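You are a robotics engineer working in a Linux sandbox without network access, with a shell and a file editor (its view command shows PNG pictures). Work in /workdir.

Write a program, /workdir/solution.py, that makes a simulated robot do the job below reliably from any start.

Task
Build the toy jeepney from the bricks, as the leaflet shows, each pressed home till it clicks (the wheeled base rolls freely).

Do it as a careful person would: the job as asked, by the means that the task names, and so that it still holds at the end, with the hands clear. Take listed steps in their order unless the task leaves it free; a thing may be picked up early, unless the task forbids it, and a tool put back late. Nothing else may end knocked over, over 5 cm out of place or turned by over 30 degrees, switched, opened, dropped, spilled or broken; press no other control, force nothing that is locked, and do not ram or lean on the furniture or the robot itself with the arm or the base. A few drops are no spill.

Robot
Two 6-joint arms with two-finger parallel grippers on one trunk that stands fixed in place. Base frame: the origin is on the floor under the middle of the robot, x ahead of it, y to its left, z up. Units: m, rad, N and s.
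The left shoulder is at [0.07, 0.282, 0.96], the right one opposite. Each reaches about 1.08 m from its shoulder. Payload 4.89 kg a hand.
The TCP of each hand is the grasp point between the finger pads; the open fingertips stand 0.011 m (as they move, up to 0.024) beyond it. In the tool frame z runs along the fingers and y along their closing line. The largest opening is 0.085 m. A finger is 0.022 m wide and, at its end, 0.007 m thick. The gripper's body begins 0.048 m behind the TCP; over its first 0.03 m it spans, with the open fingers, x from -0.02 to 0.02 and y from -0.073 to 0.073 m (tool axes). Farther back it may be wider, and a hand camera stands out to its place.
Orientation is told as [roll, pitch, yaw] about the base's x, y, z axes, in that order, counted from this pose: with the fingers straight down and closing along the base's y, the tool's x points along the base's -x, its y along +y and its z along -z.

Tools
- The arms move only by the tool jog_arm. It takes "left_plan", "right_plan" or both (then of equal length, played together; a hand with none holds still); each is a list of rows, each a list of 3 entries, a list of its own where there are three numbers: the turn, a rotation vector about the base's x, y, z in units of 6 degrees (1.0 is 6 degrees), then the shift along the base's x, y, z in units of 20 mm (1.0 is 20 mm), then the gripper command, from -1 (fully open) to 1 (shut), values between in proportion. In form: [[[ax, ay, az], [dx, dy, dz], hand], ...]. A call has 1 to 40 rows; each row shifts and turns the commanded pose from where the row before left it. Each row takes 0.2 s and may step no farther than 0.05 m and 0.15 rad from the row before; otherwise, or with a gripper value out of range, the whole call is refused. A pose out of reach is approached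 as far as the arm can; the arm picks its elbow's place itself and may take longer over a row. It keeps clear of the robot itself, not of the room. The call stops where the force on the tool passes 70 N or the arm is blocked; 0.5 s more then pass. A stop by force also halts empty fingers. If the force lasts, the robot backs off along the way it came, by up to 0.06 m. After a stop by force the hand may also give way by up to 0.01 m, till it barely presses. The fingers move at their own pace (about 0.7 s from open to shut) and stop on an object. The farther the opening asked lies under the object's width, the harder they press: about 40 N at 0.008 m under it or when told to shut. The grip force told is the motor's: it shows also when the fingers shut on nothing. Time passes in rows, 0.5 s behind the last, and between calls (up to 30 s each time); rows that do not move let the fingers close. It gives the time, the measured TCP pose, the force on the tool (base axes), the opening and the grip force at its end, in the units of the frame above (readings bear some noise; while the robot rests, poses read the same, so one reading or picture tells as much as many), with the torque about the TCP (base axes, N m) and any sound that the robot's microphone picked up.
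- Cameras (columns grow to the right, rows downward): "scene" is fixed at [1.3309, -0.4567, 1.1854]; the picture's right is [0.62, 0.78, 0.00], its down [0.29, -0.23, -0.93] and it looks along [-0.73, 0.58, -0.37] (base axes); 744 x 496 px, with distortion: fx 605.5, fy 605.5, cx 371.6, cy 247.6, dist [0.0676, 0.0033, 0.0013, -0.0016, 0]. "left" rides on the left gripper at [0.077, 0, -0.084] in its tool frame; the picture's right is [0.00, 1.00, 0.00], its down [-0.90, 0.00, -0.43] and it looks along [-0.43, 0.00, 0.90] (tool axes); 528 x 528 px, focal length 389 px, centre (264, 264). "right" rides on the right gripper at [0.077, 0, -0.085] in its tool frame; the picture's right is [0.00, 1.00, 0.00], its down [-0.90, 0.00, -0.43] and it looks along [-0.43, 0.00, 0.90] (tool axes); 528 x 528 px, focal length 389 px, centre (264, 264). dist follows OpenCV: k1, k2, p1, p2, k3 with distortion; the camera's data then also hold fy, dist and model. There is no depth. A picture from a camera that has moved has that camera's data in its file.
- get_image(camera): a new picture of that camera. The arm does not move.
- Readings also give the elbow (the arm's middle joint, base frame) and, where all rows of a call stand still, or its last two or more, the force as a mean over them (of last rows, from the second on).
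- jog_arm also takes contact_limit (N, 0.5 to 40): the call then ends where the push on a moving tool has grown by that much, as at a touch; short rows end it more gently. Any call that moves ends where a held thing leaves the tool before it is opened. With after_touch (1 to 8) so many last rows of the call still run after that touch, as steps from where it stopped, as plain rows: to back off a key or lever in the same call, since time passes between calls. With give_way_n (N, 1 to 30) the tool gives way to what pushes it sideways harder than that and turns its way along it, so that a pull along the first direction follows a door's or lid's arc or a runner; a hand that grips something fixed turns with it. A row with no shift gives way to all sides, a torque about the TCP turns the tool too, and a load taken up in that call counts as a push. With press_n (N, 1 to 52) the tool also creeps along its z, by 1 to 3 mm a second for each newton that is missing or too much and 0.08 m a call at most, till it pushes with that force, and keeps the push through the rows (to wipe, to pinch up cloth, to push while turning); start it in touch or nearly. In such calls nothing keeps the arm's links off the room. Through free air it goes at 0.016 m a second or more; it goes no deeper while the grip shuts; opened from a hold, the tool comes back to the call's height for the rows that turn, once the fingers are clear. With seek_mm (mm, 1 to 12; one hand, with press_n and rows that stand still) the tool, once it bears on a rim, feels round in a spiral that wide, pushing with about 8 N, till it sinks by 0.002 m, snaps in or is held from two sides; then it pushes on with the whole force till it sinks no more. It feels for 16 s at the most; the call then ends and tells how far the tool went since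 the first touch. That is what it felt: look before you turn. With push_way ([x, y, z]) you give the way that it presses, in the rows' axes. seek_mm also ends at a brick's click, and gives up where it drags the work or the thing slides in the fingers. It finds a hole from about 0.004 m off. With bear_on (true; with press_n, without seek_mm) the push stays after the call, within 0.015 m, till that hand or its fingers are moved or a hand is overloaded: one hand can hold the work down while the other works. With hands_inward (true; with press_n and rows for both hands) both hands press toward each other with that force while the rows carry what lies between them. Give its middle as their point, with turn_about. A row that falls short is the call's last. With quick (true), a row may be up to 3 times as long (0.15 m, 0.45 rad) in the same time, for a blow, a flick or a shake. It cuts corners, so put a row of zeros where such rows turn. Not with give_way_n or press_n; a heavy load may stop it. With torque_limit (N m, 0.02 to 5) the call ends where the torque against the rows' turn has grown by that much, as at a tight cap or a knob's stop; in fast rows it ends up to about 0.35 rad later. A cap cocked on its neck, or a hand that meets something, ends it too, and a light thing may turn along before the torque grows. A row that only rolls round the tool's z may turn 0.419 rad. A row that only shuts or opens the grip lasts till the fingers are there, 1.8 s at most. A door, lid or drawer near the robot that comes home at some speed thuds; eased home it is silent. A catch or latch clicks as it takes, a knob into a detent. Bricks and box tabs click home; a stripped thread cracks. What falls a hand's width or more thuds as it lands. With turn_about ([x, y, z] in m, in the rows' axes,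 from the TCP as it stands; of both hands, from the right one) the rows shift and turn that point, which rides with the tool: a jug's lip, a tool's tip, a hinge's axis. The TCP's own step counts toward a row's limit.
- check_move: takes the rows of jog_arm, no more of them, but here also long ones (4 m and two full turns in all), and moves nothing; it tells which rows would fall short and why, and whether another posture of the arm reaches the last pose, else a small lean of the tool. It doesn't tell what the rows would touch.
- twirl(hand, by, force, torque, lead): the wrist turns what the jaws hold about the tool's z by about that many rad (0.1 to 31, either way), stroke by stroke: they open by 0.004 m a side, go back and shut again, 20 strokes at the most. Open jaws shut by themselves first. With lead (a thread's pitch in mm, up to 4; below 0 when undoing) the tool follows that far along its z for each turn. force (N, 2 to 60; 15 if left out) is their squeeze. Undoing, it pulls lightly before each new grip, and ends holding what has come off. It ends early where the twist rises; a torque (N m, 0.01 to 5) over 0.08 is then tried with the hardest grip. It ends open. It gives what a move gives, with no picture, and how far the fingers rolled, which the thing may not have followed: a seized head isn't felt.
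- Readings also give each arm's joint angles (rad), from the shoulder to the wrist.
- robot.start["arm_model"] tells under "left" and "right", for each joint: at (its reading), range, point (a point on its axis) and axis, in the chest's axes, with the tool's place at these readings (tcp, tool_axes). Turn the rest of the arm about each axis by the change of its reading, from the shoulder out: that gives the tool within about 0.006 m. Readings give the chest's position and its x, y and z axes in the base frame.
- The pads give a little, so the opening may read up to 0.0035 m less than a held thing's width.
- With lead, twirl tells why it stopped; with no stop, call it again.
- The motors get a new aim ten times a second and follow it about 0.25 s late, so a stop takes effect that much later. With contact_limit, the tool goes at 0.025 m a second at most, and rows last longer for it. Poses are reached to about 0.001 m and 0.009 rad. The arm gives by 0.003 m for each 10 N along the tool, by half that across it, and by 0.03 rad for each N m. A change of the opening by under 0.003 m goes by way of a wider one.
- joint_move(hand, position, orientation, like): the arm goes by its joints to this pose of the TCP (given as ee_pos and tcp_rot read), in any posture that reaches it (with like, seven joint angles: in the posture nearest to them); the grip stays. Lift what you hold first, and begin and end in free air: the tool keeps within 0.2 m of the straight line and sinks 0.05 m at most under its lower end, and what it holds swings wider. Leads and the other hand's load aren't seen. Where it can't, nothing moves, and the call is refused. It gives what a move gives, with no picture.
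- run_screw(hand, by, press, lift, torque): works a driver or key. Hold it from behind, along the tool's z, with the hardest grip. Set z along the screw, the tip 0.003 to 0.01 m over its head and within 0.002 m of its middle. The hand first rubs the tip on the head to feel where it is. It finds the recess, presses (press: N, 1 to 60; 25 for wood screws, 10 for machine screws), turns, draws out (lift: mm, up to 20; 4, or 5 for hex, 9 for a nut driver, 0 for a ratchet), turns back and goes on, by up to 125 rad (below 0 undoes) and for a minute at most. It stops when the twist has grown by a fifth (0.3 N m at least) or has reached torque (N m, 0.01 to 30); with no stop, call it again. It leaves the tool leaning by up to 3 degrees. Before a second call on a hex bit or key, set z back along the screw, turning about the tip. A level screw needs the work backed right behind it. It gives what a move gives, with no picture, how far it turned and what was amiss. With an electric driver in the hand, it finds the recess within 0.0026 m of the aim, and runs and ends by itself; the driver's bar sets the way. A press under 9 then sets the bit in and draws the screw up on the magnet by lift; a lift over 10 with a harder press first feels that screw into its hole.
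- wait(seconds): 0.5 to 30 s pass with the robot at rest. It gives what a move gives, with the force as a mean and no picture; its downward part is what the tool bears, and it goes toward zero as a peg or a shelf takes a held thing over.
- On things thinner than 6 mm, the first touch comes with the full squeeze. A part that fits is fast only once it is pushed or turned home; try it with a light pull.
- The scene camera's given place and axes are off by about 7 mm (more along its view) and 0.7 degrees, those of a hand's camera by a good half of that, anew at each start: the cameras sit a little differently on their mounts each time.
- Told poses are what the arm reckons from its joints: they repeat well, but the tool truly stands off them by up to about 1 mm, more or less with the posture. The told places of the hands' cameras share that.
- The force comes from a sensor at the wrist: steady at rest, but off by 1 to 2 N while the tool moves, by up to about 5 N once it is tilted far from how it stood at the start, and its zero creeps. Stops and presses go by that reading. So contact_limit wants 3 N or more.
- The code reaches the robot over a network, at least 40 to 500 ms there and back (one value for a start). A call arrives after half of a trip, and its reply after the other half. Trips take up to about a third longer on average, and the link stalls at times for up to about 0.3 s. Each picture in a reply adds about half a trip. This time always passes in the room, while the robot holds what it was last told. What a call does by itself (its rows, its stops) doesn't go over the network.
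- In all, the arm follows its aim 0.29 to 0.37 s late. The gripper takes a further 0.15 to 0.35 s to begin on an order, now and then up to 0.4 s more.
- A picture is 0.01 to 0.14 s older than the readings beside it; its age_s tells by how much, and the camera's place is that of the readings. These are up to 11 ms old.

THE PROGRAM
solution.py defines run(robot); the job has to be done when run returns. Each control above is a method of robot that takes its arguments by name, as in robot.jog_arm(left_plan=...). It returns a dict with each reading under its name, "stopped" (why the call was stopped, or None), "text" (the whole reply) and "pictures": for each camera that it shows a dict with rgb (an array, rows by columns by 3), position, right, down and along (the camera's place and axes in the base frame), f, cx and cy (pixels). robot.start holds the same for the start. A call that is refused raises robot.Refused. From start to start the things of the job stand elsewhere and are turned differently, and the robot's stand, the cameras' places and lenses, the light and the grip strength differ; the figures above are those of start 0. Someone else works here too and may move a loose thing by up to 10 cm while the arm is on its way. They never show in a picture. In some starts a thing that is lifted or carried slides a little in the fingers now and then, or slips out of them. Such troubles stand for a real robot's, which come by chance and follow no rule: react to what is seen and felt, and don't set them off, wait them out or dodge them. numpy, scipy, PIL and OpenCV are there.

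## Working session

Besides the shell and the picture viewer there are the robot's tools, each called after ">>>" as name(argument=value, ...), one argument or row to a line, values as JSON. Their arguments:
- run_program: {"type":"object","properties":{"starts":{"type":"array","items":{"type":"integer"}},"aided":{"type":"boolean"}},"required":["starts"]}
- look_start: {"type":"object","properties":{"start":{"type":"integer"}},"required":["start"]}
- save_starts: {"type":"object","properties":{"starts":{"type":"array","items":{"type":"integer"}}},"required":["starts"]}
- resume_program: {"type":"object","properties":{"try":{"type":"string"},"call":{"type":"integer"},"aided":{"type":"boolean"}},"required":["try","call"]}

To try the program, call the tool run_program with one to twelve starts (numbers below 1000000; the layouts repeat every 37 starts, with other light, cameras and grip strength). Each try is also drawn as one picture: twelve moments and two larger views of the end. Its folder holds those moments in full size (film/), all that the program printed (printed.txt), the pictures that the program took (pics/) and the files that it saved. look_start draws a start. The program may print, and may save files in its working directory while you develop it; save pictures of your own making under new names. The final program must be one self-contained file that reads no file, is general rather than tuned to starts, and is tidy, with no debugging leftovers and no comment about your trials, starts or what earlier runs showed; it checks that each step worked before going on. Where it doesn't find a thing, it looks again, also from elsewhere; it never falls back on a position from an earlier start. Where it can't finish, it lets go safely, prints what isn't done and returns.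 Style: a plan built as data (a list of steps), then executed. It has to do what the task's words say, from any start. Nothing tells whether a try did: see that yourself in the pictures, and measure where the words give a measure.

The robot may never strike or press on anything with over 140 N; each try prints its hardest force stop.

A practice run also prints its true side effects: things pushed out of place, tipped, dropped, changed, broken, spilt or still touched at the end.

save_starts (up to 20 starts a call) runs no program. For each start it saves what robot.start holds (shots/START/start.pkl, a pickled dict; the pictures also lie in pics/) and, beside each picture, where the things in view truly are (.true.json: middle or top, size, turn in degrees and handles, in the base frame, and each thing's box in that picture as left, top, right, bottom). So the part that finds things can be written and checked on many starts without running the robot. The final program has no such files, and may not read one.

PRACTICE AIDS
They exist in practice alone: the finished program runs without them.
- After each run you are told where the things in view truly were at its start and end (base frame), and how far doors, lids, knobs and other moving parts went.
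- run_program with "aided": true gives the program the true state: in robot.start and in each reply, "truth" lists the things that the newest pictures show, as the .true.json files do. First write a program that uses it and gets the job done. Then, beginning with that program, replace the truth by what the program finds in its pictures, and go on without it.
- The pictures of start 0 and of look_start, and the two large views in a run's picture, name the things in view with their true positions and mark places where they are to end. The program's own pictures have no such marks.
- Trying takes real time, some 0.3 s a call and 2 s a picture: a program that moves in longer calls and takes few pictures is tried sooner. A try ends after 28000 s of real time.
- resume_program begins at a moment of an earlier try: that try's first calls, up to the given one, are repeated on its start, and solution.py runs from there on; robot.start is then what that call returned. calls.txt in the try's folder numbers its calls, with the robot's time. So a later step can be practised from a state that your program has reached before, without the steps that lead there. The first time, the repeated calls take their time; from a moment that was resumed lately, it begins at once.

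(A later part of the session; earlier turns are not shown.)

```bash
cd /workdir && cat build.sh && wc -l src/* && cat src/00_head.py src/10_shapes.py src/18_colour.py src/20_view.py
```

```text
#!/bin/bash
# ./build.sh dev [extra.py] | final
cd /workdir
if [ "$1" = final ]; then cat src/*.py | grep -v ' #D$' > solution.py; else cat src/*.py dev_hooks.py $2 > solution.py; fi
python3 -c "import ast;ast.parse(open('solution.py').read())" && wc -l solution.py
   122 src/00_head.py
   196 src/10_shapes.py
    33 src/18_colour.py
    97 src/20_view.py
   166 src/25_fit.py
    68 src/30_room.py
   104 src/40_arm.py
   101 src/45_hand.py
   134 src/50_space.py
   196 src/55_find.py
    96 src/60_plan.py
   256 src/65_grasp.py
   186 src/70_scout.py
   355 src/80_build.py
    16 src/90_run.py
  2126 total
"""Builds the toy jeepney from the loose bricks, in the order of the leaflet.

The hand cameras find every part by fitting a model of its edges to the
pictures.  Each part is gripped, measured again in the hand, set on its studs
and pressed until it clicks.  All lengths are in metres, all poses are 4x4
matrices in the robot's base frame.
"""
import collections
import contextlib
import functools
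import itertools
from dataclasses import dataclass, field

import cv2
import numpy as np
from scipy import ndimage
from scipy.spatial import ConvexHull
from scipy.spatial.transform import Rotation

TABLE_Z = 0.720
MAT_SIZE = np.array([0.62, 0.32, 0.009])
MAT_Z = TABLE_Z + MAT_SIZE[2]
PITCH = 0.016
BRICK_H = 0.0192
PLATE_H = 0.0064
STUD_H = 0.004
DECK_H = 0.032
X_AXIS, Y_AXIS, Z_AXIS = np.eye(3)


class Trouble(Exception):
    """A step did not work out as it was planned."""


class DeadEnd(Trouble):
    """Trouble that trying again seldom cures."""


# ---------------------------------------------------------------- geometry

def unit(v):
    return v / np.maximum(np.linalg.norm(v, axis=-1, keepdims=True), 1e-12)


def pose(position=(0, 0, 0), rotvec=(0, 0, 0)):
    T = np.eye(4)
    T[:3, :3] = Rotation.from_rotvec(rotvec).as_matrix()
    T[:3, 3] = position
    return T


def flat(x, y, z=0.0, yaw=0.0):
    return pose((x, y, z), (0, 0, yaw))


def inverse(T):
    out = np.eye(4)
    out[:3, :3] = T[:3, :3].T
    out[:3, 3] = -T[:3, :3].T @ T[:3, 3]
    return out


def apply(T, points):
    return np.asarray(points) @ T[:3, :3].T + T[:3, 3]


def shifted(T, shift):
    out = T.copy()
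    out[:3, 3] += shift
    return out


def turned(T, rotvec):
    """T turned about its own origin, by a rotation given in the outer frame."""
    out = T.copy()
    out[:3, :3] = Rotation.from_rotvec(rotvec).as_matrix() @ T[:3, :3]
    return out


def rotvec_of(R):
    return Rotation.from_matrix(R[:3, :3]).as_rotvec()


def turn_between(a, b):
    """The shortest rotation vector that takes direction a to direction b."""
    axis = np.cross(a, b)
    return unit(axis) * np.arctan2(np.linalg.norm(axis), np.dot(a, b))


def separation(a, b):
    """The distance and the angle between two poses."""
    return np.linalg.norm(a[:3, 3] - b[:3, 3]), np.linalg.norm(rotvec_of(a @ inverse(b)))


def wrap(angle):
    return (angle + np.pi) % (2 * np.pi) - np.pi


def yaw_of(T):
    return np.arctan2(T[1, 0], T[0, 0])


def tilt_of(T):
    return np.arccos(np.clip(T[2, 2], -1, 1))


def lean_of(T):
    """The rotation vector that makes the steepest of T's axes upright."""
    up = T[:3, np.abs(T[2, :3]).argmax()]
    return turn_between(up * np.sign(up[2]), Z_AXIS)


def levelled(T):
    return turned(T, lean_of(T))


def box_distance(points, T, half):
    """Signed distance of points from the box with middle T and these half sizes."""
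    q = np.abs((points - T[:3, 3]) @ T[:3, :3]) - half
    return np.linalg.norm(np.maximum(q, 0), axis=-1) + np.minimum(q.max(axis=-1), 0)


# ---------------------------------------------------------------- shapes of the parts

STUD_R, STUD_HOLE_R = 0.0046, 0.00285
PLAY, BEVEL = 0.0005, 0.0001


def corners_of(low, high):
    return np.array(list(itertools.product(*zip(low, high))), float)


def hull_of(points):
    return points[ConvexHull(points).vertices]


def circle(centre, axis, radius, count):
    """Points on a circle and the directions in which it runs there."""
    u = unit(np.cross(axis, X_AXIS if abs(axis[0]) < 0.9 else Y_AXIS))
    v = np.cross(axis, u)
    angle = (np.arange(count)[:, None] + 0.5) * 2 * np.pi / count
    return centre + radius * (np.cos(angle) * u + np.sin(angle) * v), np.cos(angle) * v - np.sin(angle) * u


class Shape:
    """A rigid thing as convex solids and points on its edges; the origin is under its middle."""

    def __init__(self, name="", colour="", size=(0, 0, 0), turns=2):
        self.name, self.colour, self.size, self.turns = name, colour, np.array(size, float), turns
        self.hulls, self.cylinders, self.boxes = [], [], []
        self.members = [(self, np.eye(4))]
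        self.planes = np.zeros((0, 10, 4))
        self.points, self.tangents, self.fine = np.zeros((0, 3)), np.zeros((0, 3)), np.zeros(0, bool)

    def add_edge(self, points, tangents, fine=False):
        self.points = np.vstack([self.points, points])
        self.tangents = np.vstack([self.tangents, np.broadcast_to(tangents, points.shape)])
        self.fine = np.append(self.fine, np.broadcast_to(fine, len(points)))

    def add_line(self, a, b, fine=False):
        a, b = np.array(a), np.array(b)
        count = max(2, int(np.linalg.norm(b - a) / 0.002))
        self.add_edge(a + (np.arange(count)[:, None] + 0.5) / count * (b - a), unit(b - a), fine)

    def add_loop(self, corners, fine=False):
        for a, b in zip(corners, np.roll(corners, -1, axis=0)):
            self.add_line(a, b, fine)

    def add_solid(self, corners, hiding_corners=None):
        faces = np.unique(ConvexHull(corners if hiding_corners is None else hiding_corners).equations.round(7), axis=0)
        self.planes = np.vstack([self.planes, faces[np.arange(10) % len(faces)][None]])
        self.hulls.append(corners)

    def add_prism(self, profile, half_width):
        """A convex outline of (x, z) corners, drawn out along y."""
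        corners = np.array([(x, y, z) for y in (-half_width, half_width) for x, z in profile])
        ends = np.split(corners - BEVEL * np.sign(corners - corners.mean(axis=0)), 2)
        for end in ends:
            self.add_loop(end)
        for a, b in zip(*ends):
            self.add_line(a, b)
        self.add_solid(corners)

    def add_box(self, half_x, half_y, bottom, top):
        self.add_prism([(-half_x, bottom), (half_x, bottom), (half_x, top), (-half_x, top)], half_y)

    def add_cylinder(self, a, b, radius, fine=False):
        a, b = np.array(a), np.array(b)
        axis = unit(b - a)
        for end in (a, b):
            self.add_edge(*circle(end, axis, radius, max(12, int(radius / 0.0003))), fine)
        self.add_solid(*(np.vstack([circle(end, axis, radius, n)[0] for end in (a, b)]) for n in (20, 8)))
        if not fine:
            self.cylinders.append((a, b, radius))

    def add_studs(self, columns, rows, z, shift=0.0):
        for i, j in itertools.product(range(columns), range(rows)):
            foot = np.array([(i - (columns - 1) / 2) * PITCH + shift, (j - (rows - 1) / 2) * PITCH, z])
            self.add_cylinder(foot, foot + STUD_H * Z_AXIS, STUD_R, fine=True)
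            self.add_edge(*circle(foot + STUD_H * Z_AXIS, Z_AXIS, STUD_HOLE_R, 10), fine=True)
        if columns * rows > 4:
            self.hulls[-columns * rows:] = [hull_of(np.vstack(self.hulls[-columns * rows:]))]
        half = np.array([columns - 1, rows - 1]) * PITCH / 2 + STUD_R
        self.add_bulk((shift - half[0], -half[1], z), (shift + half[0], half[1], z + STUD_H))

    def add_bulk(self, low, high):
        """A box that the hands have to keep clear of."""
        self.boxes.append((pose(np.add(low, high) / 2), np.subtract(high, low) / 2))

    def add_shape(self, other, T):
        self.add_edge(apply(T, other.points), other.tangents @ T[:3, :3].T, other.fine)
        self.hulls += [apply(T, corners) for corners in other.hulls]
        self.planes = np.vstack([self.planes, other.planes @ inverse(T)])
        self.cylinders += [(apply(T, a), apply(T, b), radius) for a, b, radius in other.cylinders]
        self.boxes += [(T @ middle, half) for middle, half in other.boxes]

    def edges_from(self, eye):
        """All edge points, with the sides of the cylinders as they are seen from eye."""
        points, tangents, fine = [self.points], [self.tangents], [self.fine]
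        for a, b, radius in self.cylinders:
            axis = unit(b - a)
            toward = eye - a - axis * ((eye - a) @ axis)
            lean = min(radius / max(np.linalg.norm(toward), 1e-6), 1)
            for side in (1, -1):
                out = lean * unit(toward) + side * np.sqrt(1 - lean ** 2) * np.cross(axis, unit(toward))
                points.append(a + radius * out + np.linspace(0.1, 0.9, 9)[:, None] * (b - a))
                tangents.append(np.tile(axis, (9, 1)))
                fine.append(np.zeros(9, bool))
        return np.vstack(points), np.vstack(tangents), np.concatenate(fine)

    @property
    def middle(self):
        return np.array([0, 0, self.size[2] / 2])

    def corners(self):
        return hull_of(np.vstack(self.hulls))


def blank(name, colour, columns, rows, height, turns):
    shape = Shape(name, colour, (columns * PITCH - PLAY, rows * PITCH - PLAY, height), turns)
    shape.add_bulk((*-shape.size[:2] / 2, 0), (*shape.size[:2] / 2, height))
    return shape


def brick(name, colour, columns, rows, height=BRICK_H):
    shape = blank(name, colour, columns, rows, height, 4 if columns == rows else 2)
    shape.add_box(*shape.size[:2] / 2, 0, height)
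    shape.add_studs(columns, rows, height)
    return shape


def round_brick():
    shape = blank("yellow round brick", "yellow", 1, 1, BRICK_H, 12)
    shape.add_cylinder((0, 0, 0), (0, 0, BRICK_H), 0.0076)
    shape.add_studs(1, 1, BRICK_H)
    return shape


def sloped_brick():
    shape = blank("green sloped brick", "green", 2, 2, BRICK_H, 1)
    half = shape.size[0] / 2
    shape.add_prism([(-half, 0), (half, 0), (half, 0.0066), (0, BRICK_H), (-half, BRICK_H)], half)
    shape.add_studs(1, 2, BRICK_H, shift=-PITCH / 2)
    return shape


def window_frame():
    shape = brick("white window frame", "white", 4, 1, 2 * BRICK_H)
    x, low, high = 0.027, 0.006, 0.032
    for y in (-shape.size[1] / 2, shape.size[1] / 2):
        shape.add_loop([(-x, y, low), (x, y, low), (x, y, high), (-x, y, high)], fine=True)
    return shape


def wheeled_base():
    shape = Shape("wheeled base", "dark", (8 * PITCH - PLAY, 4 * PITCH - PLAY, DECK_H))
    shape.add_box(*shape.size[:2] / 2, 0.0224, DECK_H)
    shape.add_bulk((-0.064, -0.032, 0.006), (0.064, 0.032, DECK_H))
    shape.add_studs(8, 4, DECK_H)
    for x, side in itertools.product((-0.049, 0.049), (-1, 1)):
        shape.add_cylinder((x, side * 0.034, 0.014), (x, side * 0.046, 0.014), 0.014)
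        shape.add_bulk((x - 0.014, side * 0.04 - 0.006, 0), (x + 0.014, side * 0.04 + 0.006, 0.028))
    return shape


BASE = wheeled_base()
WHEELS = corners_of((-0.049, -0.046, 0), (0.049, 0.046, 0))
RED_LONG = brick("red two-by-four brick", "red", 4, 2)
BLUE_LONG = brick("blue two-by-four brick", "blue", 4, 2)
GREEN_SQUARE = brick("green two-by-two brick", "green", 2, 2)
ORANGE_SQUARE = brick("orange two-by-two brick", "orange", 2, 2)
RED_SHORT = brick("red one-by-two brick", "red", 2, 1)
PLATE = brick("yellow two-by-six plate", "yellow", 6, 2, PLATE_H)
ROUND, SLOPE, WINDOW = round_brick(), sloped_brick(), window_frame()
SHAPES = [RED_LONG, RED_SHORT, BLUE_LONG, GREEN_SQUARE, SLOPE, ORANGE_SQUARE, PLATE, ROUND, BASE, WINDOW]


@dataclass(eq=False)
class Body:
    """A shape at the place where it is believed to be."""
    shape: Shape
    pose: np.ndarray
    score: float = 0.0

    @property
    def middle(self):
        return apply(self.pose, self.shape.middle)

    @property
    def members(self):
        return [Body(shape, self.pose @ T) for shape, T in self.shape.members]

    @property
    def boxes(self):
        return [(self.pose @ middle, half) for middle, half in self.shape.boxes]


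# ---------------------------------------------------------------- colours

# Where each colour lies in the plane of (log red/green, log blue/green), the mat being at (0, 0).
# Shade leaves these ratios alone; gloss draws them toward grey along the given line.
COLOUR_LINES = {
    "ground": [(0.0, 0.0), (0.09, -0.09), (0.12, -0.19)],
    "grey": [(-0.06, 0.10), (-0.11, 0.21)],
    "red": [(0.35, 0.08), (1.0, 0.02), (2.5, -0.05)],
    "orange": [(0.33, -0.11), (0.50, -0.33), (0.62, -0.80), (0.70, -2.5)],
    "yellow": [(0.17, -0.33), (0.24, -0.70), (0.28, -2.5)],
    "green": [(-0.30, -0.04), (-0.70, -0.33), (-2.5, -0.80)],
    "blue": [(-0.12, 0.42), (-0.30, 0.68), (-0.80, 0.92), (-2.5, 1.1)],
}
# How well a grey pixel's lightness (log, against the mat) suits white and dark plastic.
GREY_LIGHTNESS = {"white": ((-0.9, -0.6, -0.2, 0.05), (-1, 0.25, 0.35, 1)),
                  "dark": ((-0.6, -0.3, 0.1, 0.3), (1, 0.6, 0.3, -1))}
COLOUR_STEP, COLOUR_RANGE = 0.01, 2.5


def colour_tables():
    """For each colour, a table from 1 (clearly this colour) to -1 (clearly another)."""
    cells, distance = round(2 * COLOUR_RANGE / COLOUR_STEP), {}
    for name, line in COLOUR_LINES.items():
        image = np.ones((cells, cells), np.uint8)
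        cv2.polylines(image, [np.round(np.add(line, COLOUR_RANGE) / COLOUR_STEP).astype(np.int32)], False, 0)
        distance[name] = ndimage.distance_transform_edt(image).astype(np.float32) * COLOUR_STEP
    return {name: np.clip((np.min([d for other, d in distance.items() if other != name], axis=0) - own) / 0.07, -1, 1)
            for name, own in distance.items()}


COLOUR_TABLES = colour_tables()


# ---------------------------------------------------------------- pictures

def camera_pose(picture):
    return np.vstack([np.column_stack([picture[key] for key in ("right", "down", "along", "position")]), [0, 0, 0, 1]])


class View:
    """One picture of a hand's camera, with the place it was taken from."""

    def __init__(self, hand, picture):
        self.hand, self.opening, self.tool = hand, hand.width, hand.pose
        self.told = self.tool @ hand.told_mount
        self.focal = picture["f"]
        self.middle = np.array([picture["cx"], picture["cy"]]) - 0.5
        self.smooth = cv2.GaussianBlur(picture["rgb"].astype(np.float32), (0, 0), 0.7)
        self.log = np.log(self.smooth + 6)
        self.maps = {}

    @property
    def camera(self):
        return self.told @ self.hand.mount

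    def project(self, points):
        local = apply(inverse(self.camera), points)
        return local[..., :2] / np.maximum(local[..., 2:], 1e-3) * self.focal + self.middle

    def on_level(self, z):
        """For each pixel, the point where its line of sight comes down to this height."""
        rows, columns = np.indices(self.log.shape[:2])
        rays = np.dstack([columns - self.middle[0], rows - self.middle[1], np.full(rows.shape, self.focal)])
        eye, rays = self.camera[:3, 3], rays @ self.camera[:3, :3].T
        return eye + rays * (z - eye[2]) / np.minimum(rays[..., 2:], -1e-3)

    def shows(self, body, margin=20):
        return np.abs(self.project(body.middle) - self.middle).max() < self.middle[0] + margin

    def is_close(self, body):
        return np.linalg.norm(body.middle - self.camera[:3, 3]) < 0.27

    def may_hide(self, other, body):
        sight = [b.middle - self.camera[:3, 3] for b in (other, body)]
        spread = sum((np.linalg.norm(b.shape.size) / 2 + 0.01) / np.linalg.norm(s) for b, s in zip((other, body), sight))
        return other is not body and np.linalg.norm(unit(sight[0]) - unit(sight[1])) < spread

    def outline(self, corner_sets):
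        """Mask of the pixels covered by convex bodies, each given by its corners."""
        mask = np.zeros(self.log.shape[:2], np.uint8)
        for corners in corner_sets:
            pixels = np.clip(self.project(corners), -4000, 4000)
            cv2.fillConvexPoly(mask, cv2.convexHull(np.round(pixels * 8).astype(np.int32)), 1, shift=3)
        return mask

    @property
    def free(self):
        """Mask of the pixels that the hand's own fingers leave free."""
        key = ("free", self.hand.mount.tobytes())
        if key not in self.maps:
            margin = self.hand.doubt
            boxes = finger_boxes(self.opening) + [((-0.015, -0.075, -0.08), (0.015, 0.075, -0.050))]
            corners = [apply(self.tool, box_surface(np.subtract(low, margin), np.add(high, margin), 1))
                       for low, high in boxes]
            self.maps[key] = 1 - self.outline(corners)
        return self.maps[key]

    def between_fingers(self, points):
        """Which points lie between the fingers, and so in front of their pads in the picture."""
        local = apply(inverse(self.tool), points)
        return (np.abs(local[:, 1]) < self.opening / 2 + 0.0015) & (local[:, 2] < tip_length(self.opening) + 0.018)

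    def colour(self, name):
        """How clearly each pixel is of the named colour, or of one of several, from 1 to -1."""
        if " " in name:
            return np.max([self.colour(one) for one in name.split()], axis=0)
        if name not in self.maps:
            relative = self.log - self.hand.mat_colour
            if name in COLOUR_TABLES:
                cells = (relative[..., ::2] - relative[..., 1:2] + COLOUR_RANGE) / COLOUR_STEP
                image = cv2.remap(COLOUR_TABLES[name], cells.astype(np.float32), None, cv2.INTER_LINEAR,
                                  borderMode=cv2.BORDER_REPLICATE)
                if name != "grey":
                    stud_gap = np.ones((int(0.005 * self.focal / max(self.told[2, 3] - MAT_Z, 0.12)) * 2 + 1,) * 2)
                    image = np.maximum(image, cv2.morphologyEx(image, cv2.MORPH_CLOSE, stud_gap).clip(None, 0.2))
                self.maps[name] = image
            else:
                likely = np.interp(relative.mean(axis=2), *GREY_LIGHTNESS[name])
                self.maps[name] = np.minimum(self.colour("grey"), likely).astype(np.float32)
        return self.maps[name]

    def lookup(self, image, pixels):
        """The values of an image at the nearest pixels, and which of these can be seen."""
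        u, v = np.moveaxis(np.round(pixels).astype(int), -1, 0)
        rows, columns = image.shape[:2]
        inside = (u >= 0) & (u < columns) & (v >= 0) & (v < rows)
        u, v = np.clip(u, 0, columns - 1), np.clip(v, 0, rows - 1)
        return image[v, u], inside & (self.free[v, u] > 0)
```

```bash
cd /workdir && cat src/25_fit.py src/30_room.py
```

```text
# ---------------------------------------------------------------- fitting shapes to pictures

MOUNT_SPREADS = np.array([0.005, 0.005, 0.005, 0.01, 0.01, 0.01])


def hidden_by(planes, points, eye):
    """Which points have one of the convex solids between them and eye."""
    hidden = np.zeros(len(points), bool)
    at_eye = planes[..., :3] @ eye + planes[..., 3] + 0.0002
    for faces, far in zip(planes, at_eye):
        near = points @ faces[:, :3].T + faces[:, 3] + 0.0002
        crossing = near / np.where(near == far, 1e-12, near - far)
        enter = np.where(near > 0, np.where(far < 0, crossing, 2), 0).max(axis=1)
        leave = np.where((near <= 0) & (far > 0), crossing, 1).min(axis=1)
        hidden |= enter < leave
    return hidden


class Sighting:
    """The edge points of a body that one view shows, and where the picture has them."""

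    def __init__(self, body, view, hiders=(), fine=True):
        self.body, self.view = body, view
        eye = apply(inverse(body.pose), view.camera[:3, 3])
        points, tangents, is_fine = body.shape.edges_from(eye)
        self.scale = view.focal / np.linalg.norm(eye - body.shape.middle)
        world = apply(body.pose, points)
        pixels = view.project(world)
        keep = view.lookup(view.free, pixels)[1] | view.between_fingers(world)
        keep &= (pixels.min(axis=1) > 3) & (pixels.max(axis=1) < len(view.free) - 4)
        if not fine:
            keep &= ~is_fine
        keep[keep] = ~hidden_by(body.shape.planes, points[keep], eye)
        for other in hiders:
            if keep.any() and view.may_hide(other, body):
                local = inverse(other.pose)
                keep[keep] = ~hidden_by(other.shape.planes, apply(local, world[keep]),
                                        apply(local, view.camera[:3, 3]))
        self.points, self.tangents, self.fine = points[keep], tangents[keep], is_fine[keep]

    def place(self):
        world = apply(self.body.pose, self.points)
        self.pixels = self.view.project(world)
        along = unit(self.view.project(world + 1e-4 * self.tangents @ self.body.pose[:3, :3].T) - self.pixels)
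        self.normals = np.c_[along[:, 1], -along[:, 0]]

    def keep(self, which):
        self.points, self.tangents, self.fine = self.points[which], self.tangents[which], self.fine[which]
        self.place()

    def profile(self, image, offsets):
        """The image across each edge point, averaged a little along the edge."""
        along = np.c_[-self.normals[:, 1], self.normals[:, 0]]
        where = self.pixels[:, None] + offsets[:, None] * self.normals[:, None]
        return sum(cv2.remap(image, (where + k * along[:, None]).astype(np.float32), None, cv2.INTER_LINEAR,
                             borderMode=cv2.BORDER_REPLICATE) for k in (-1, 0, 1)) / 3

    def pick(self, response, offsets, reach):
        """Takes the best peak of each row as the place of that edge point."""
        peak = np.zeros_like(response, bool)
        peak[:, 1:-1] = (response[:, 1:-1] >= response[:, :-2]) & (response[:, 1:-1] > response[:, 2:])
        merit = peak * response * np.exp(-0.5 * (offsets / reach) ** 2)
        best, row = np.clip(merit.argmax(axis=1), 1, len(offsets) - 2), np.arange(len(response))
        left, top, right = (response[row, best + k] for k in (-1, 0, 1))
        shift = np.clip(0.5 * (left - right) / np.minimum(left - 2 * top + right, -1e-9), -1, 1)
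        self.offsets = offsets[best] + shift * (offsets[1] - offsets[0])
        self.targets = self.pixels + self.offsets[:, None] * self.normals
        self.weights = np.where(merit.max(axis=1) > 0, np.clip(top, 0, 1), 0)

    def match_outline(self, reach):
        """Matches the body's outline with the border of its colour."""
        self.place()
        if len(self.points):
            mask = self.view.outline([apply(self.body.pose, corners) for corners in self.body.shape.hulls])
            before, after = self.profile(mask.astype(np.float32), np.array([-2.0, 2.0])).T
            on_outline = np.abs(before - after) > 0.6
            self.keep(on_outline)
            self.normals *= np.sign(before - after)[on_outline, None]
        if not len(self.points):
            return False
        width = int(np.clip(0.003 * self.scale, 3, 8))
        offsets = np.arange(-round(1.5 * reach) - width, round(1.5 * reach) + width + 1.0)
        colour = self.profile(self.view.colour(self.body.shape.colour), offsets)
        step = ndimage.correlate1d(colour, np.r_[np.ones(width), 0, -np.ones(width)] / (2 * width), axis=1)
        self.pick(step[:, width:-width], offsets[width:-width], reach)
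        return True

    def match_edges(self, reach):
        """Matches each edge point with the nearest strong change of colour."""
        self.place()
        if not len(self.points):
            return False
        offsets = np.arange(-np.ceil(2 * reach) - 1, np.ceil(2 * reach) + 1.1, 0.5)
        colours = self.profile(self.view.smooth, offsets)
        change = np.linalg.norm(colours[:, 2:] - colours[:, :-2], axis=2)
        contrast = change / (0.12 * np.linalg.norm(colours, axis=2).mean(axis=1, keepdims=True) + 6)
        self.pick(contrast, offsets[1:-1], reach)
        return True

    def equations(self, tolerance):
        """Weighted misfits in pixels, and their slopes for a move of the body and of the camera."""
        camera, world = self.view.camera, apply(self.body.pose, self.points)
        local = apply(inverse(camera), world)
        misfit = np.sum((self.targets - self.view.project(world)) * self.normals, axis=1)
        slope = np.c_[self.normals, -np.sum(self.normals * local[:, :2], axis=1) / local[:, 2]]
        slope *= self.view.focal / local[:, 2:]
        outer = slope @ camera[:3, :3].T
        weight = np.sqrt(self.weights / (1 + (misfit / tolerance) ** 2) ** 2)[:, None] / (3 * tolerance)
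        return (weight[:, 0] * misfit, weight * np.c_[outer, np.cross(world - self.body.middle, outer)],
                -weight * np.c_[slope, np.cross(local, slope)])


@dataclass
class Belief:
    """What is known of a body's pose beforehand: spreads of shift and turn along the axes of frame."""
    pose: np.ndarray
    spreads: tuple
    frame: np.ndarray = field(default_factory=lambda: np.eye(4))

    def equations(self, body):
        axes = np.kron(np.eye(2), self.frame[:3, :3].T) / np.array(self.spreads)[:, None]
        gap = np.r_[apply(self.pose, body.shape.middle) - body.middle, rotvec_of(self.pose @ inverse(body.pose))]
        return axes @ gap, axes


def nudge(body, twist):
    middle = body.middle
    body.pose = turned(body.pose, twist[3:])
    body.pose = shifted(body.pose, middle + twist[:3] - body.middle)


def fit(beliefs, views, stages, hiders=(), hands=()):
    """Moves bodies, and the camera mounts of hands, till the bodies lie on the pictures.

    beliefs maps each body to its Belief; a stage is ("outline" or "edges", reach in metres).
    """
    slot = {thing: np.arange(6) + 6 * k for k, thing in enumerate([*beliefs, *hands])}
    for how, reach in stages:
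        sightings = []
        for body, view in itertools.product(beliefs, views):
            if view.shows(body):
                seen = Sighting(body, view, hiders, fine=how == "edges" and view.is_close(body))
                pixels = max(reach * seen.scale, 1.0)
                if seen.match_outline(pixels) if how == "outline" else seen.match_edges(pixels):
                    sightings.append((seen, pixels))
        for share in (0.8, 0.5, 0.35):
            terms = [(slot[body], *belief.equations(body)) for body, belief in beliefs.items()]
            terms += [(slot[hand], -np.r_[hand.mount[:3, 3], rotvec_of(hand.mount)] / MOUNT_SPREADS,
                       np.diag(1 / MOUNT_SPREADS)) for hand in hands]
            for seen, pixels in sightings:
                misfit, by_body, by_mount = seen.equations(share * pixels)
                if seen.view.hand in hands:
                    terms.append((np.r_[slot[seen.body], slot[seen.view.hand]], misfit, np.c_[by_body, by_mount]))
                else:
                    terms.append((slot[seen.body], misfit, by_body))
            stiffness, pull = np.zeros((6 * len(slot),) * 2), np.zeros(6 * len(slot))
            for where, misfit, slopes in terms:
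                stiffness[np.ix_(where, where)] += slopes.T @ slopes
                pull[where] += slopes.T @ misfit
            step = np.linalg.solve(stiffness, pull)
            for body in beliefs:
                nudge(body, step[slot[body]])
            for hand in hands:
                hand.mount = hand.mount @ pose(*step[slot[hand]].reshape(2, 3))


# ---------------------------------------------------------------- mat and leaflet

LEAFLET_WIDTH, LEAFLET_LENGTH, LEAFLET_LEAN = 0.42, 0.305, np.radians(30)
LEAFLET_FACE = pose(rotvec=(np.pi / 2 - LEAFLET_LEAN, 0, 0))


def rectangle_rim(half_x, half_y, inset, count=14):
    """Points along a rectangle's four sides, set in from them by inset."""
    t = np.linspace(-0.9, 0.9, count)
    one, zero = np.ones(count), np.zeros(count)
    sides = [np.c_[t * half_x, s * (half_y - inset) * one, zero] for s in (1, -1)]
    return np.vstack(sides + [np.c_[s * (half_x - inset) * one, t * half_y, zero] for s in (1, -1)])


def best_outline(views, feature, rim, centre, spans, steps):
    """The (x, y, yaw) near centre where feature is higher just inside the rim than just outside."""
    centre, spans, steps = (np.array(a, float) for a in (centre, spans, steps))
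    images = [feature(view) for view in views]
    for _ in range(3):
        axes = [c + np.arange(-span, span + 1e-9, step) for c, span, step in zip(centre, spans, steps)]
        shifts = np.stack(np.meshgrid(axes[0], axes[1], [0.0]), -1).reshape(-1, 1, 3)
        best = (-np.inf, None)
        for yaw in axes[2]:
            inner, outer = (apply(flat(0, 0, TABLE_Z, yaw), rim(s * max(0.7 * steps[0], 0.003))) + shifts
                            for s in (1, -1))
            total, count = 0, 0
            for view, image in zip(views, images):
                (a, seen_a), (b, seen_b) = (view.lookup(image, view.project(p)) for p in (inner, outer))
                total = total + np.clip(a - b, -0.3, 1) * (seen_a & seen_b)
                count = count + (seen_a & seen_b)
            scores = (total / (count + 0.5)).mean(axis=1)
            if scores.max() > best[0]:
                best = (scores.max(), np.append(shifts[scores.argmax(), 0, :2], yaw))
        centre, spans, steps = best[1], 1.5 * steps, steps / 2.5
    return best[0], flat(centre[0], centre[1], TABLE_Z, centre[2])


def find_mat(views):
    """The beige mat is less red than the wood all round it."""
    def rim(inset):
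        return rectangle_rim(*MAT_SIZE[:2] / 2, inset) + [0, 0, MAT_SIZE[2]]

    def paleness(view):
        return cv2.blur(view.log[..., 1] - view.log[..., 0], (3, 3)) / 0.12

    return best_outline(views, paleness, rim, (0.70, 0.05, 0), (0.24, 0.32, np.pi / 2), (0.016, 0.016, 0.06))


def colour_of_mat(views, mat):
    grid = np.stack(np.meshgrid(np.linspace(-0.29, 0.29, 40), np.linspace(-0.14, 0.14, 20), [MAT_SIZE[2]]), -1)
    samples = [view.lookup(view.log, view.project(apply(mat, grid))) for view in views]
    return np.median(np.vstack([colours[seen] for colours, seen in samples]), axis=0)


def find_leaflet(views, mat):
    """The leaflet leans back from one long side of the mat; its pose is that of its lower edge."""
    def rim(inset):
        points = rectangle_rim(LEAFLET_WIDTH / 2, LEAFLET_LENGTH / 2, inset)
        return apply(LEAFLET_FACE, points + [0, LEAFLET_LENGTH / 2, 0])

    def whiteness(view):
        return cv2.blur(view.log[..., 2] - view.log[..., 0], (3, 3)) / 0.35

    sides = [mat @ flat(0, 0, 0, turn) @ flat(0, MAT_SIZE[1] / 2 + 0.03) for turn in (0, np.pi)]
    return max((best_outline(views, whiteness, rim, (*T[:2, 3], yaw_of(T)), (0.14, 0.14, 0.15), (0.014, 0.014, 0.05))
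                for T in sides), key=lambda found: found[0])
```

```bash
cd /workdir && cat src/70_scout.py src/90_run.py
```

```text
# ---------------------------------------------------------------- looking round

OVERVIEW = {"left": (((0.45, 0.25, 1.10), 0.0), ((0.65, 0.10, 1.10), 0.87)),
            "right": (((0.50, -0.05, 1.10), 0.52), ((0.78, -0.12, 1.08), 0.35))}
PARKED = {"left": hand_down((0.40, 0.45, 1.12)), "right": hand_down((0.40, -0.45, 1.12))}
# Places to look at, in the mat's axes, and from how far.
SWEEPS = (([(x, 0) for x in (-0.3, -0.1, 0.1, 0.3)], 0.38),
          (list(itertools.product((-0.4, -0.2, 0, 0.2, 0.4), (-0.14, 0.1))), 0.27))


class Scout:
    """Moves the hands through free air, takes pictures and keeps the room up to date."""

    def __init__(self, robot):
        self.ears = Ears()
        self.hands = [Hand(robot, side, self.ears) for side in PARKED]
        self.room = self.car = None

    def hands_near(self, point):
        return sorted(self.hands, key=lambda hand: np.linalg.norm(point[:2] - hand.arm.origin[:2]))

    def park(self, hand):
        if separation(hand.aim, PARKED[hand.side])[0] > 0.02:
            self.travel(hand, PARKED[hand.side])

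    def travel(self, hand, goal, opening=None):
        """Takes the tool to the goal round everything known, with the other hand out of the way."""
        points = np.vstack([finger_points(hand.width), finger_points(opening or hand.width), hand.load])
        poses = self.room.route(hand, hand.aim, goal, points, 0.025 if hand.held else 0.04)
        if poses is None:
            raise Trouble("there is no free way for the arm")
        for other in self.hands:
            if other is not hand and goal is not PARKED[hand.side]:
                self.park(other)
        stopped = hand.follow(poses + [goal], opening)
        if stopped or separation(hand.pose, goal)[0] > 0.006:
            if separation(hand.pose, goal)[0] > 0.006:
                self.room.barred.append((hand, goal))
            raise Trouble("the arm did not arrive")

    def look(self, hand, target, distance, count, earlier=()):
        """Pictures of the target from steep directions that differ from each other and from earlier views."""
        options, views = list(self.room.viewpoints(hand, target, distance)) if count > 0 else [], []

        def merit(option):
            T, sight = option
            novelty = min([np.linalg.norm(sight - unit(target - view.camera[:3, 3])) for view in [*earlier, *views]]
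                          + [0.6])
            return 2 * novelty - sight[2] - 0.1 * abs(hand.arm.solve(T)[2] - hand.arm.solve(hand.aim)[2])

        barred = len(self.room.barred)
        while options and len(views) < count and len(self.room.barred) < barred + 2:
            options.sort(key=merit)
            with contextlib.suppress(Trouble):
                self.travel(hand, options.pop()[0], MAX_OPENING)
                views.append(hand.picture())
        return views

    def views_of(self, target, distance, count, earlier=()):
        """Pictures of the target by the nearer hand; failing that by the other one, or from farther off."""
        views = []
        for farther, hand in itertools.product((0, 0.06, 0.13), self.hands_near(target)):
            views += self.look(hand, target, distance + farther, count - len(views), [*earlier, *views])
        return views

    def sweep(self, places, distance, earlier=()):
        """Two pictures of each of these places, given in the mat's axes."""
        targets = [apply(self.room.mat, (x, y, 0.01)) for x, y in places]
        return [view for target in sorted(targets, key=lambda target: -target[1])
                for view in self.views_of(target, distance, 2, earlier)]

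    def search(self, views, shapes):
        corners = apply(self.room.mat, corners_of((-0.5, -0.32, 0.006), (0.5, 0.3, 0.04)))
        return detect(views, shapes, self.room, corners.min(axis=0), corners.max(axis=0))

    def confirm(self, found, shape=None):
        """Inspects the found bodies that are in doubt or of this shape; returns one of the shape that is there."""
        log("  found", [(b.shape.name, round(float(b.score), 2), b.middle.round(3).tolist()) for b in found if b.score < SURE_SCORE or b.shape is shape]) #D
        closer = [self.inspect(body) for body in sorted(found, key=lambda body: -body.score)
                  if body.score < SURE_SCORE or shape and body.shape.colour == shape.colour]
        return next((body for body in closer if body and body.shape is shape), None)

    def seek(self, shape, near=None, also=()):
        """Finds and inspects one more body of this shape: near the point where it was, or anywhere on the table."""
        log("seek", shape.name, near) #D
        views = []
        for distance in (0.3, 0.24) if near is not None else ():
            target = np.r_[near[:2], MAT_Z + 0.02]
            views += self.views_of(target, distance, 3, views)
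            on_car = self.car in self.room.bodies and np.linalg.norm(target - self.car.middle) < 0.13
            low, high = target - (0.15, 0.15, 0.023), target + (0.15, 0.15, 0.02 + on_car * self.car.shape.size[2])
            body = self.confirm(detect(views, [shape], self.room, low, high), shape)
            if body:
                return body
        for places, distance in SWEEPS:
            views += self.sweep(places, distance, views)
            body = self.confirm(self.search(views, also if shape in also else [shape, *also]), shape)
            if body:
                return body
        raise DeadEnd(f"the {shape.name} is nowhere to be seen")

    def inspect(self, body):
        """Looks at the body from close by; returns what stands there now, or None."""
        room, colour = self.room, body.shape.colour
        shapes = [shape for shape in SHAPES if shape.colour == colour] or [body.shape]
        views, best = [], body
        for count in (2, 1):
            views += self.views_of(body.middle, 0.17 + 0.2 * (body.shape.size[2] - 0.02), count, views)
            with room.supposing([other for other in room.bodies if other is body or other.score < FAIR_SCORE]):
                images = {view: evidence(view, colour, room, room.bodies) for view in views}
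                options = [Body(best.shape, best.pose), identify([body.middle], shapes, images, room, room.bodies)]
                best = max(options, key=lambda option: refine(option, images, room, room.bodies))
            log("inspect", views[-1].number, best.shape.name, [round(float(o.score), 2) for o in options], against_truth(best, views[-1])) #D
            if not 0.9 < best.score < SURE_SCORE + 0.1:
                break
        room.bodies.remove(body)
        if best.score < FAIR_SCORE:
            return None
        room.bodies.append(best)
        return best

    def find_car(self):
        """Makes sure of where the car stands; a part that lay on it is taken to have gone along."""
        before = self.car.pose
        car = self.car in self.room.bodies and self.inspect(self.car) or self.seek(self.car.shape, self.car.middle)
        self.room.bodies = [body for body in self.room.bodies if body is car or body.shape is not car.shape]
        self.car = car
        for body in self.room.bodies:
            if body is not car and box_distance(body.middle, before @ pose((0, 0, 0.08)), (0.064, 0.032, 0.045)) < 0:
                body.pose = car.pose @ inverse(before) @ body.pose

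    def find_room(self):
        """Finds the mat and the leaflet from high above."""
        views = []
        for hand in self.hands:
            hand.line(hand_down((*hand.aim[:2, 3], 1.11)))
        for hand in reversed(self.hands):
            for other in self.hands:
                if other is not hand:
                    other.line(PARKED[other.side])
            for position, yaw in OVERVIEW[hand.side]:
                hand.line(hand_down(position, yaw))
                views.append(hand.picture())
        mat = find_mat(views)[1]
        self.room = Room(mat, find_leaflet(views, mat)[1])
        for hand in self.hands:
            hand.mat_colour = colour_of_mat([view for view in views if view.hand is hand], mat)
        return views

    def calibrate(self, base, far):
        """Sets the mounts of both cameras right on the base; returns the pictures taken, or none if they disagree."""
        views = [view for hand in reversed(self.hands) for view in self.look(hand, base.middle, 0.19, 4)]
        on_mat = self.room.mat_margin(apply(base.pose, BASE.corners)).min() > 0.005
        if on_mat:
            base.pose = flat(*base.pose[:2, 3], MAT_Z, yaw_of(base.pose))
        fit({base: Belief(base.pose, LEVEL if on_mat else STIFF)}, views + far, COARSE + 2 * FINE, (), self.hands)
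        log("calibrated", [round(edge_support(base, [v], []).mean(), 2).item() for v in views]) #D
        if all(edge_support(base, [view], []).mean() > FAIR_SUPPORT for view in views):
            return views
        for hand in self.hands:
            hand.mount = np.eye(4)
        return []

    def survey(self):
        """Finds the base, sets the cameras right on it, and then finds the other parts."""
        views = self.find_room()
        room = self.room
        for places, distance in 2 * SWEEPS:
            views += self.sweep(places, distance)
            room.bodies = sorted(self.search(views, [BASE]), key=lambda body: body.score)[-1:]
            close = room.bodies and self.calibrate(room.bodies[0], views)
            if close:
                break
            views, room.bodies = [], []
        else:
            raise DeadEnd(f"the {BASE.name} is nowhere to be seen")
        self.car = room.bodies[0]
        self.car.score = SURE_SCORE
        for hand in self.hands:
            hand.doubt = 0.002
        found = self.search(views, [step.shape for step in PLAN])
        fit({body: Belief(body.pose, LEVEL if np.abs(body.pose[2, :3]).max() > 0.9999 else STIFF)
             for body in room.bodies if body.score >= SURE_SCORE}, close + views, FINE, room.bodies, self.hands)
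        self.confirm(found)


def run(robot):
    builder = Builder(robot)
    try:
        builder.survey()
        save_room(builder) #D
        for step in PLAN:
            log("STEP", PLAN.index(step), step.shape.name) #D
            builder.add(step)
        doubtful = builder.doubtful_steps()
        print("Not seen in place: " + ", ".join(step.shape.name for step in doubtful) if doubtful
              else "The jeepney is built.")
    except Trouble as trouble:
        left = PLAN[len(builder.done):]
        print(f"Stopped: {trouble}. Not done: " + (", ".join(step.shape.name for step in left) or "the last look"))
    finally:
        builder.retire()
```

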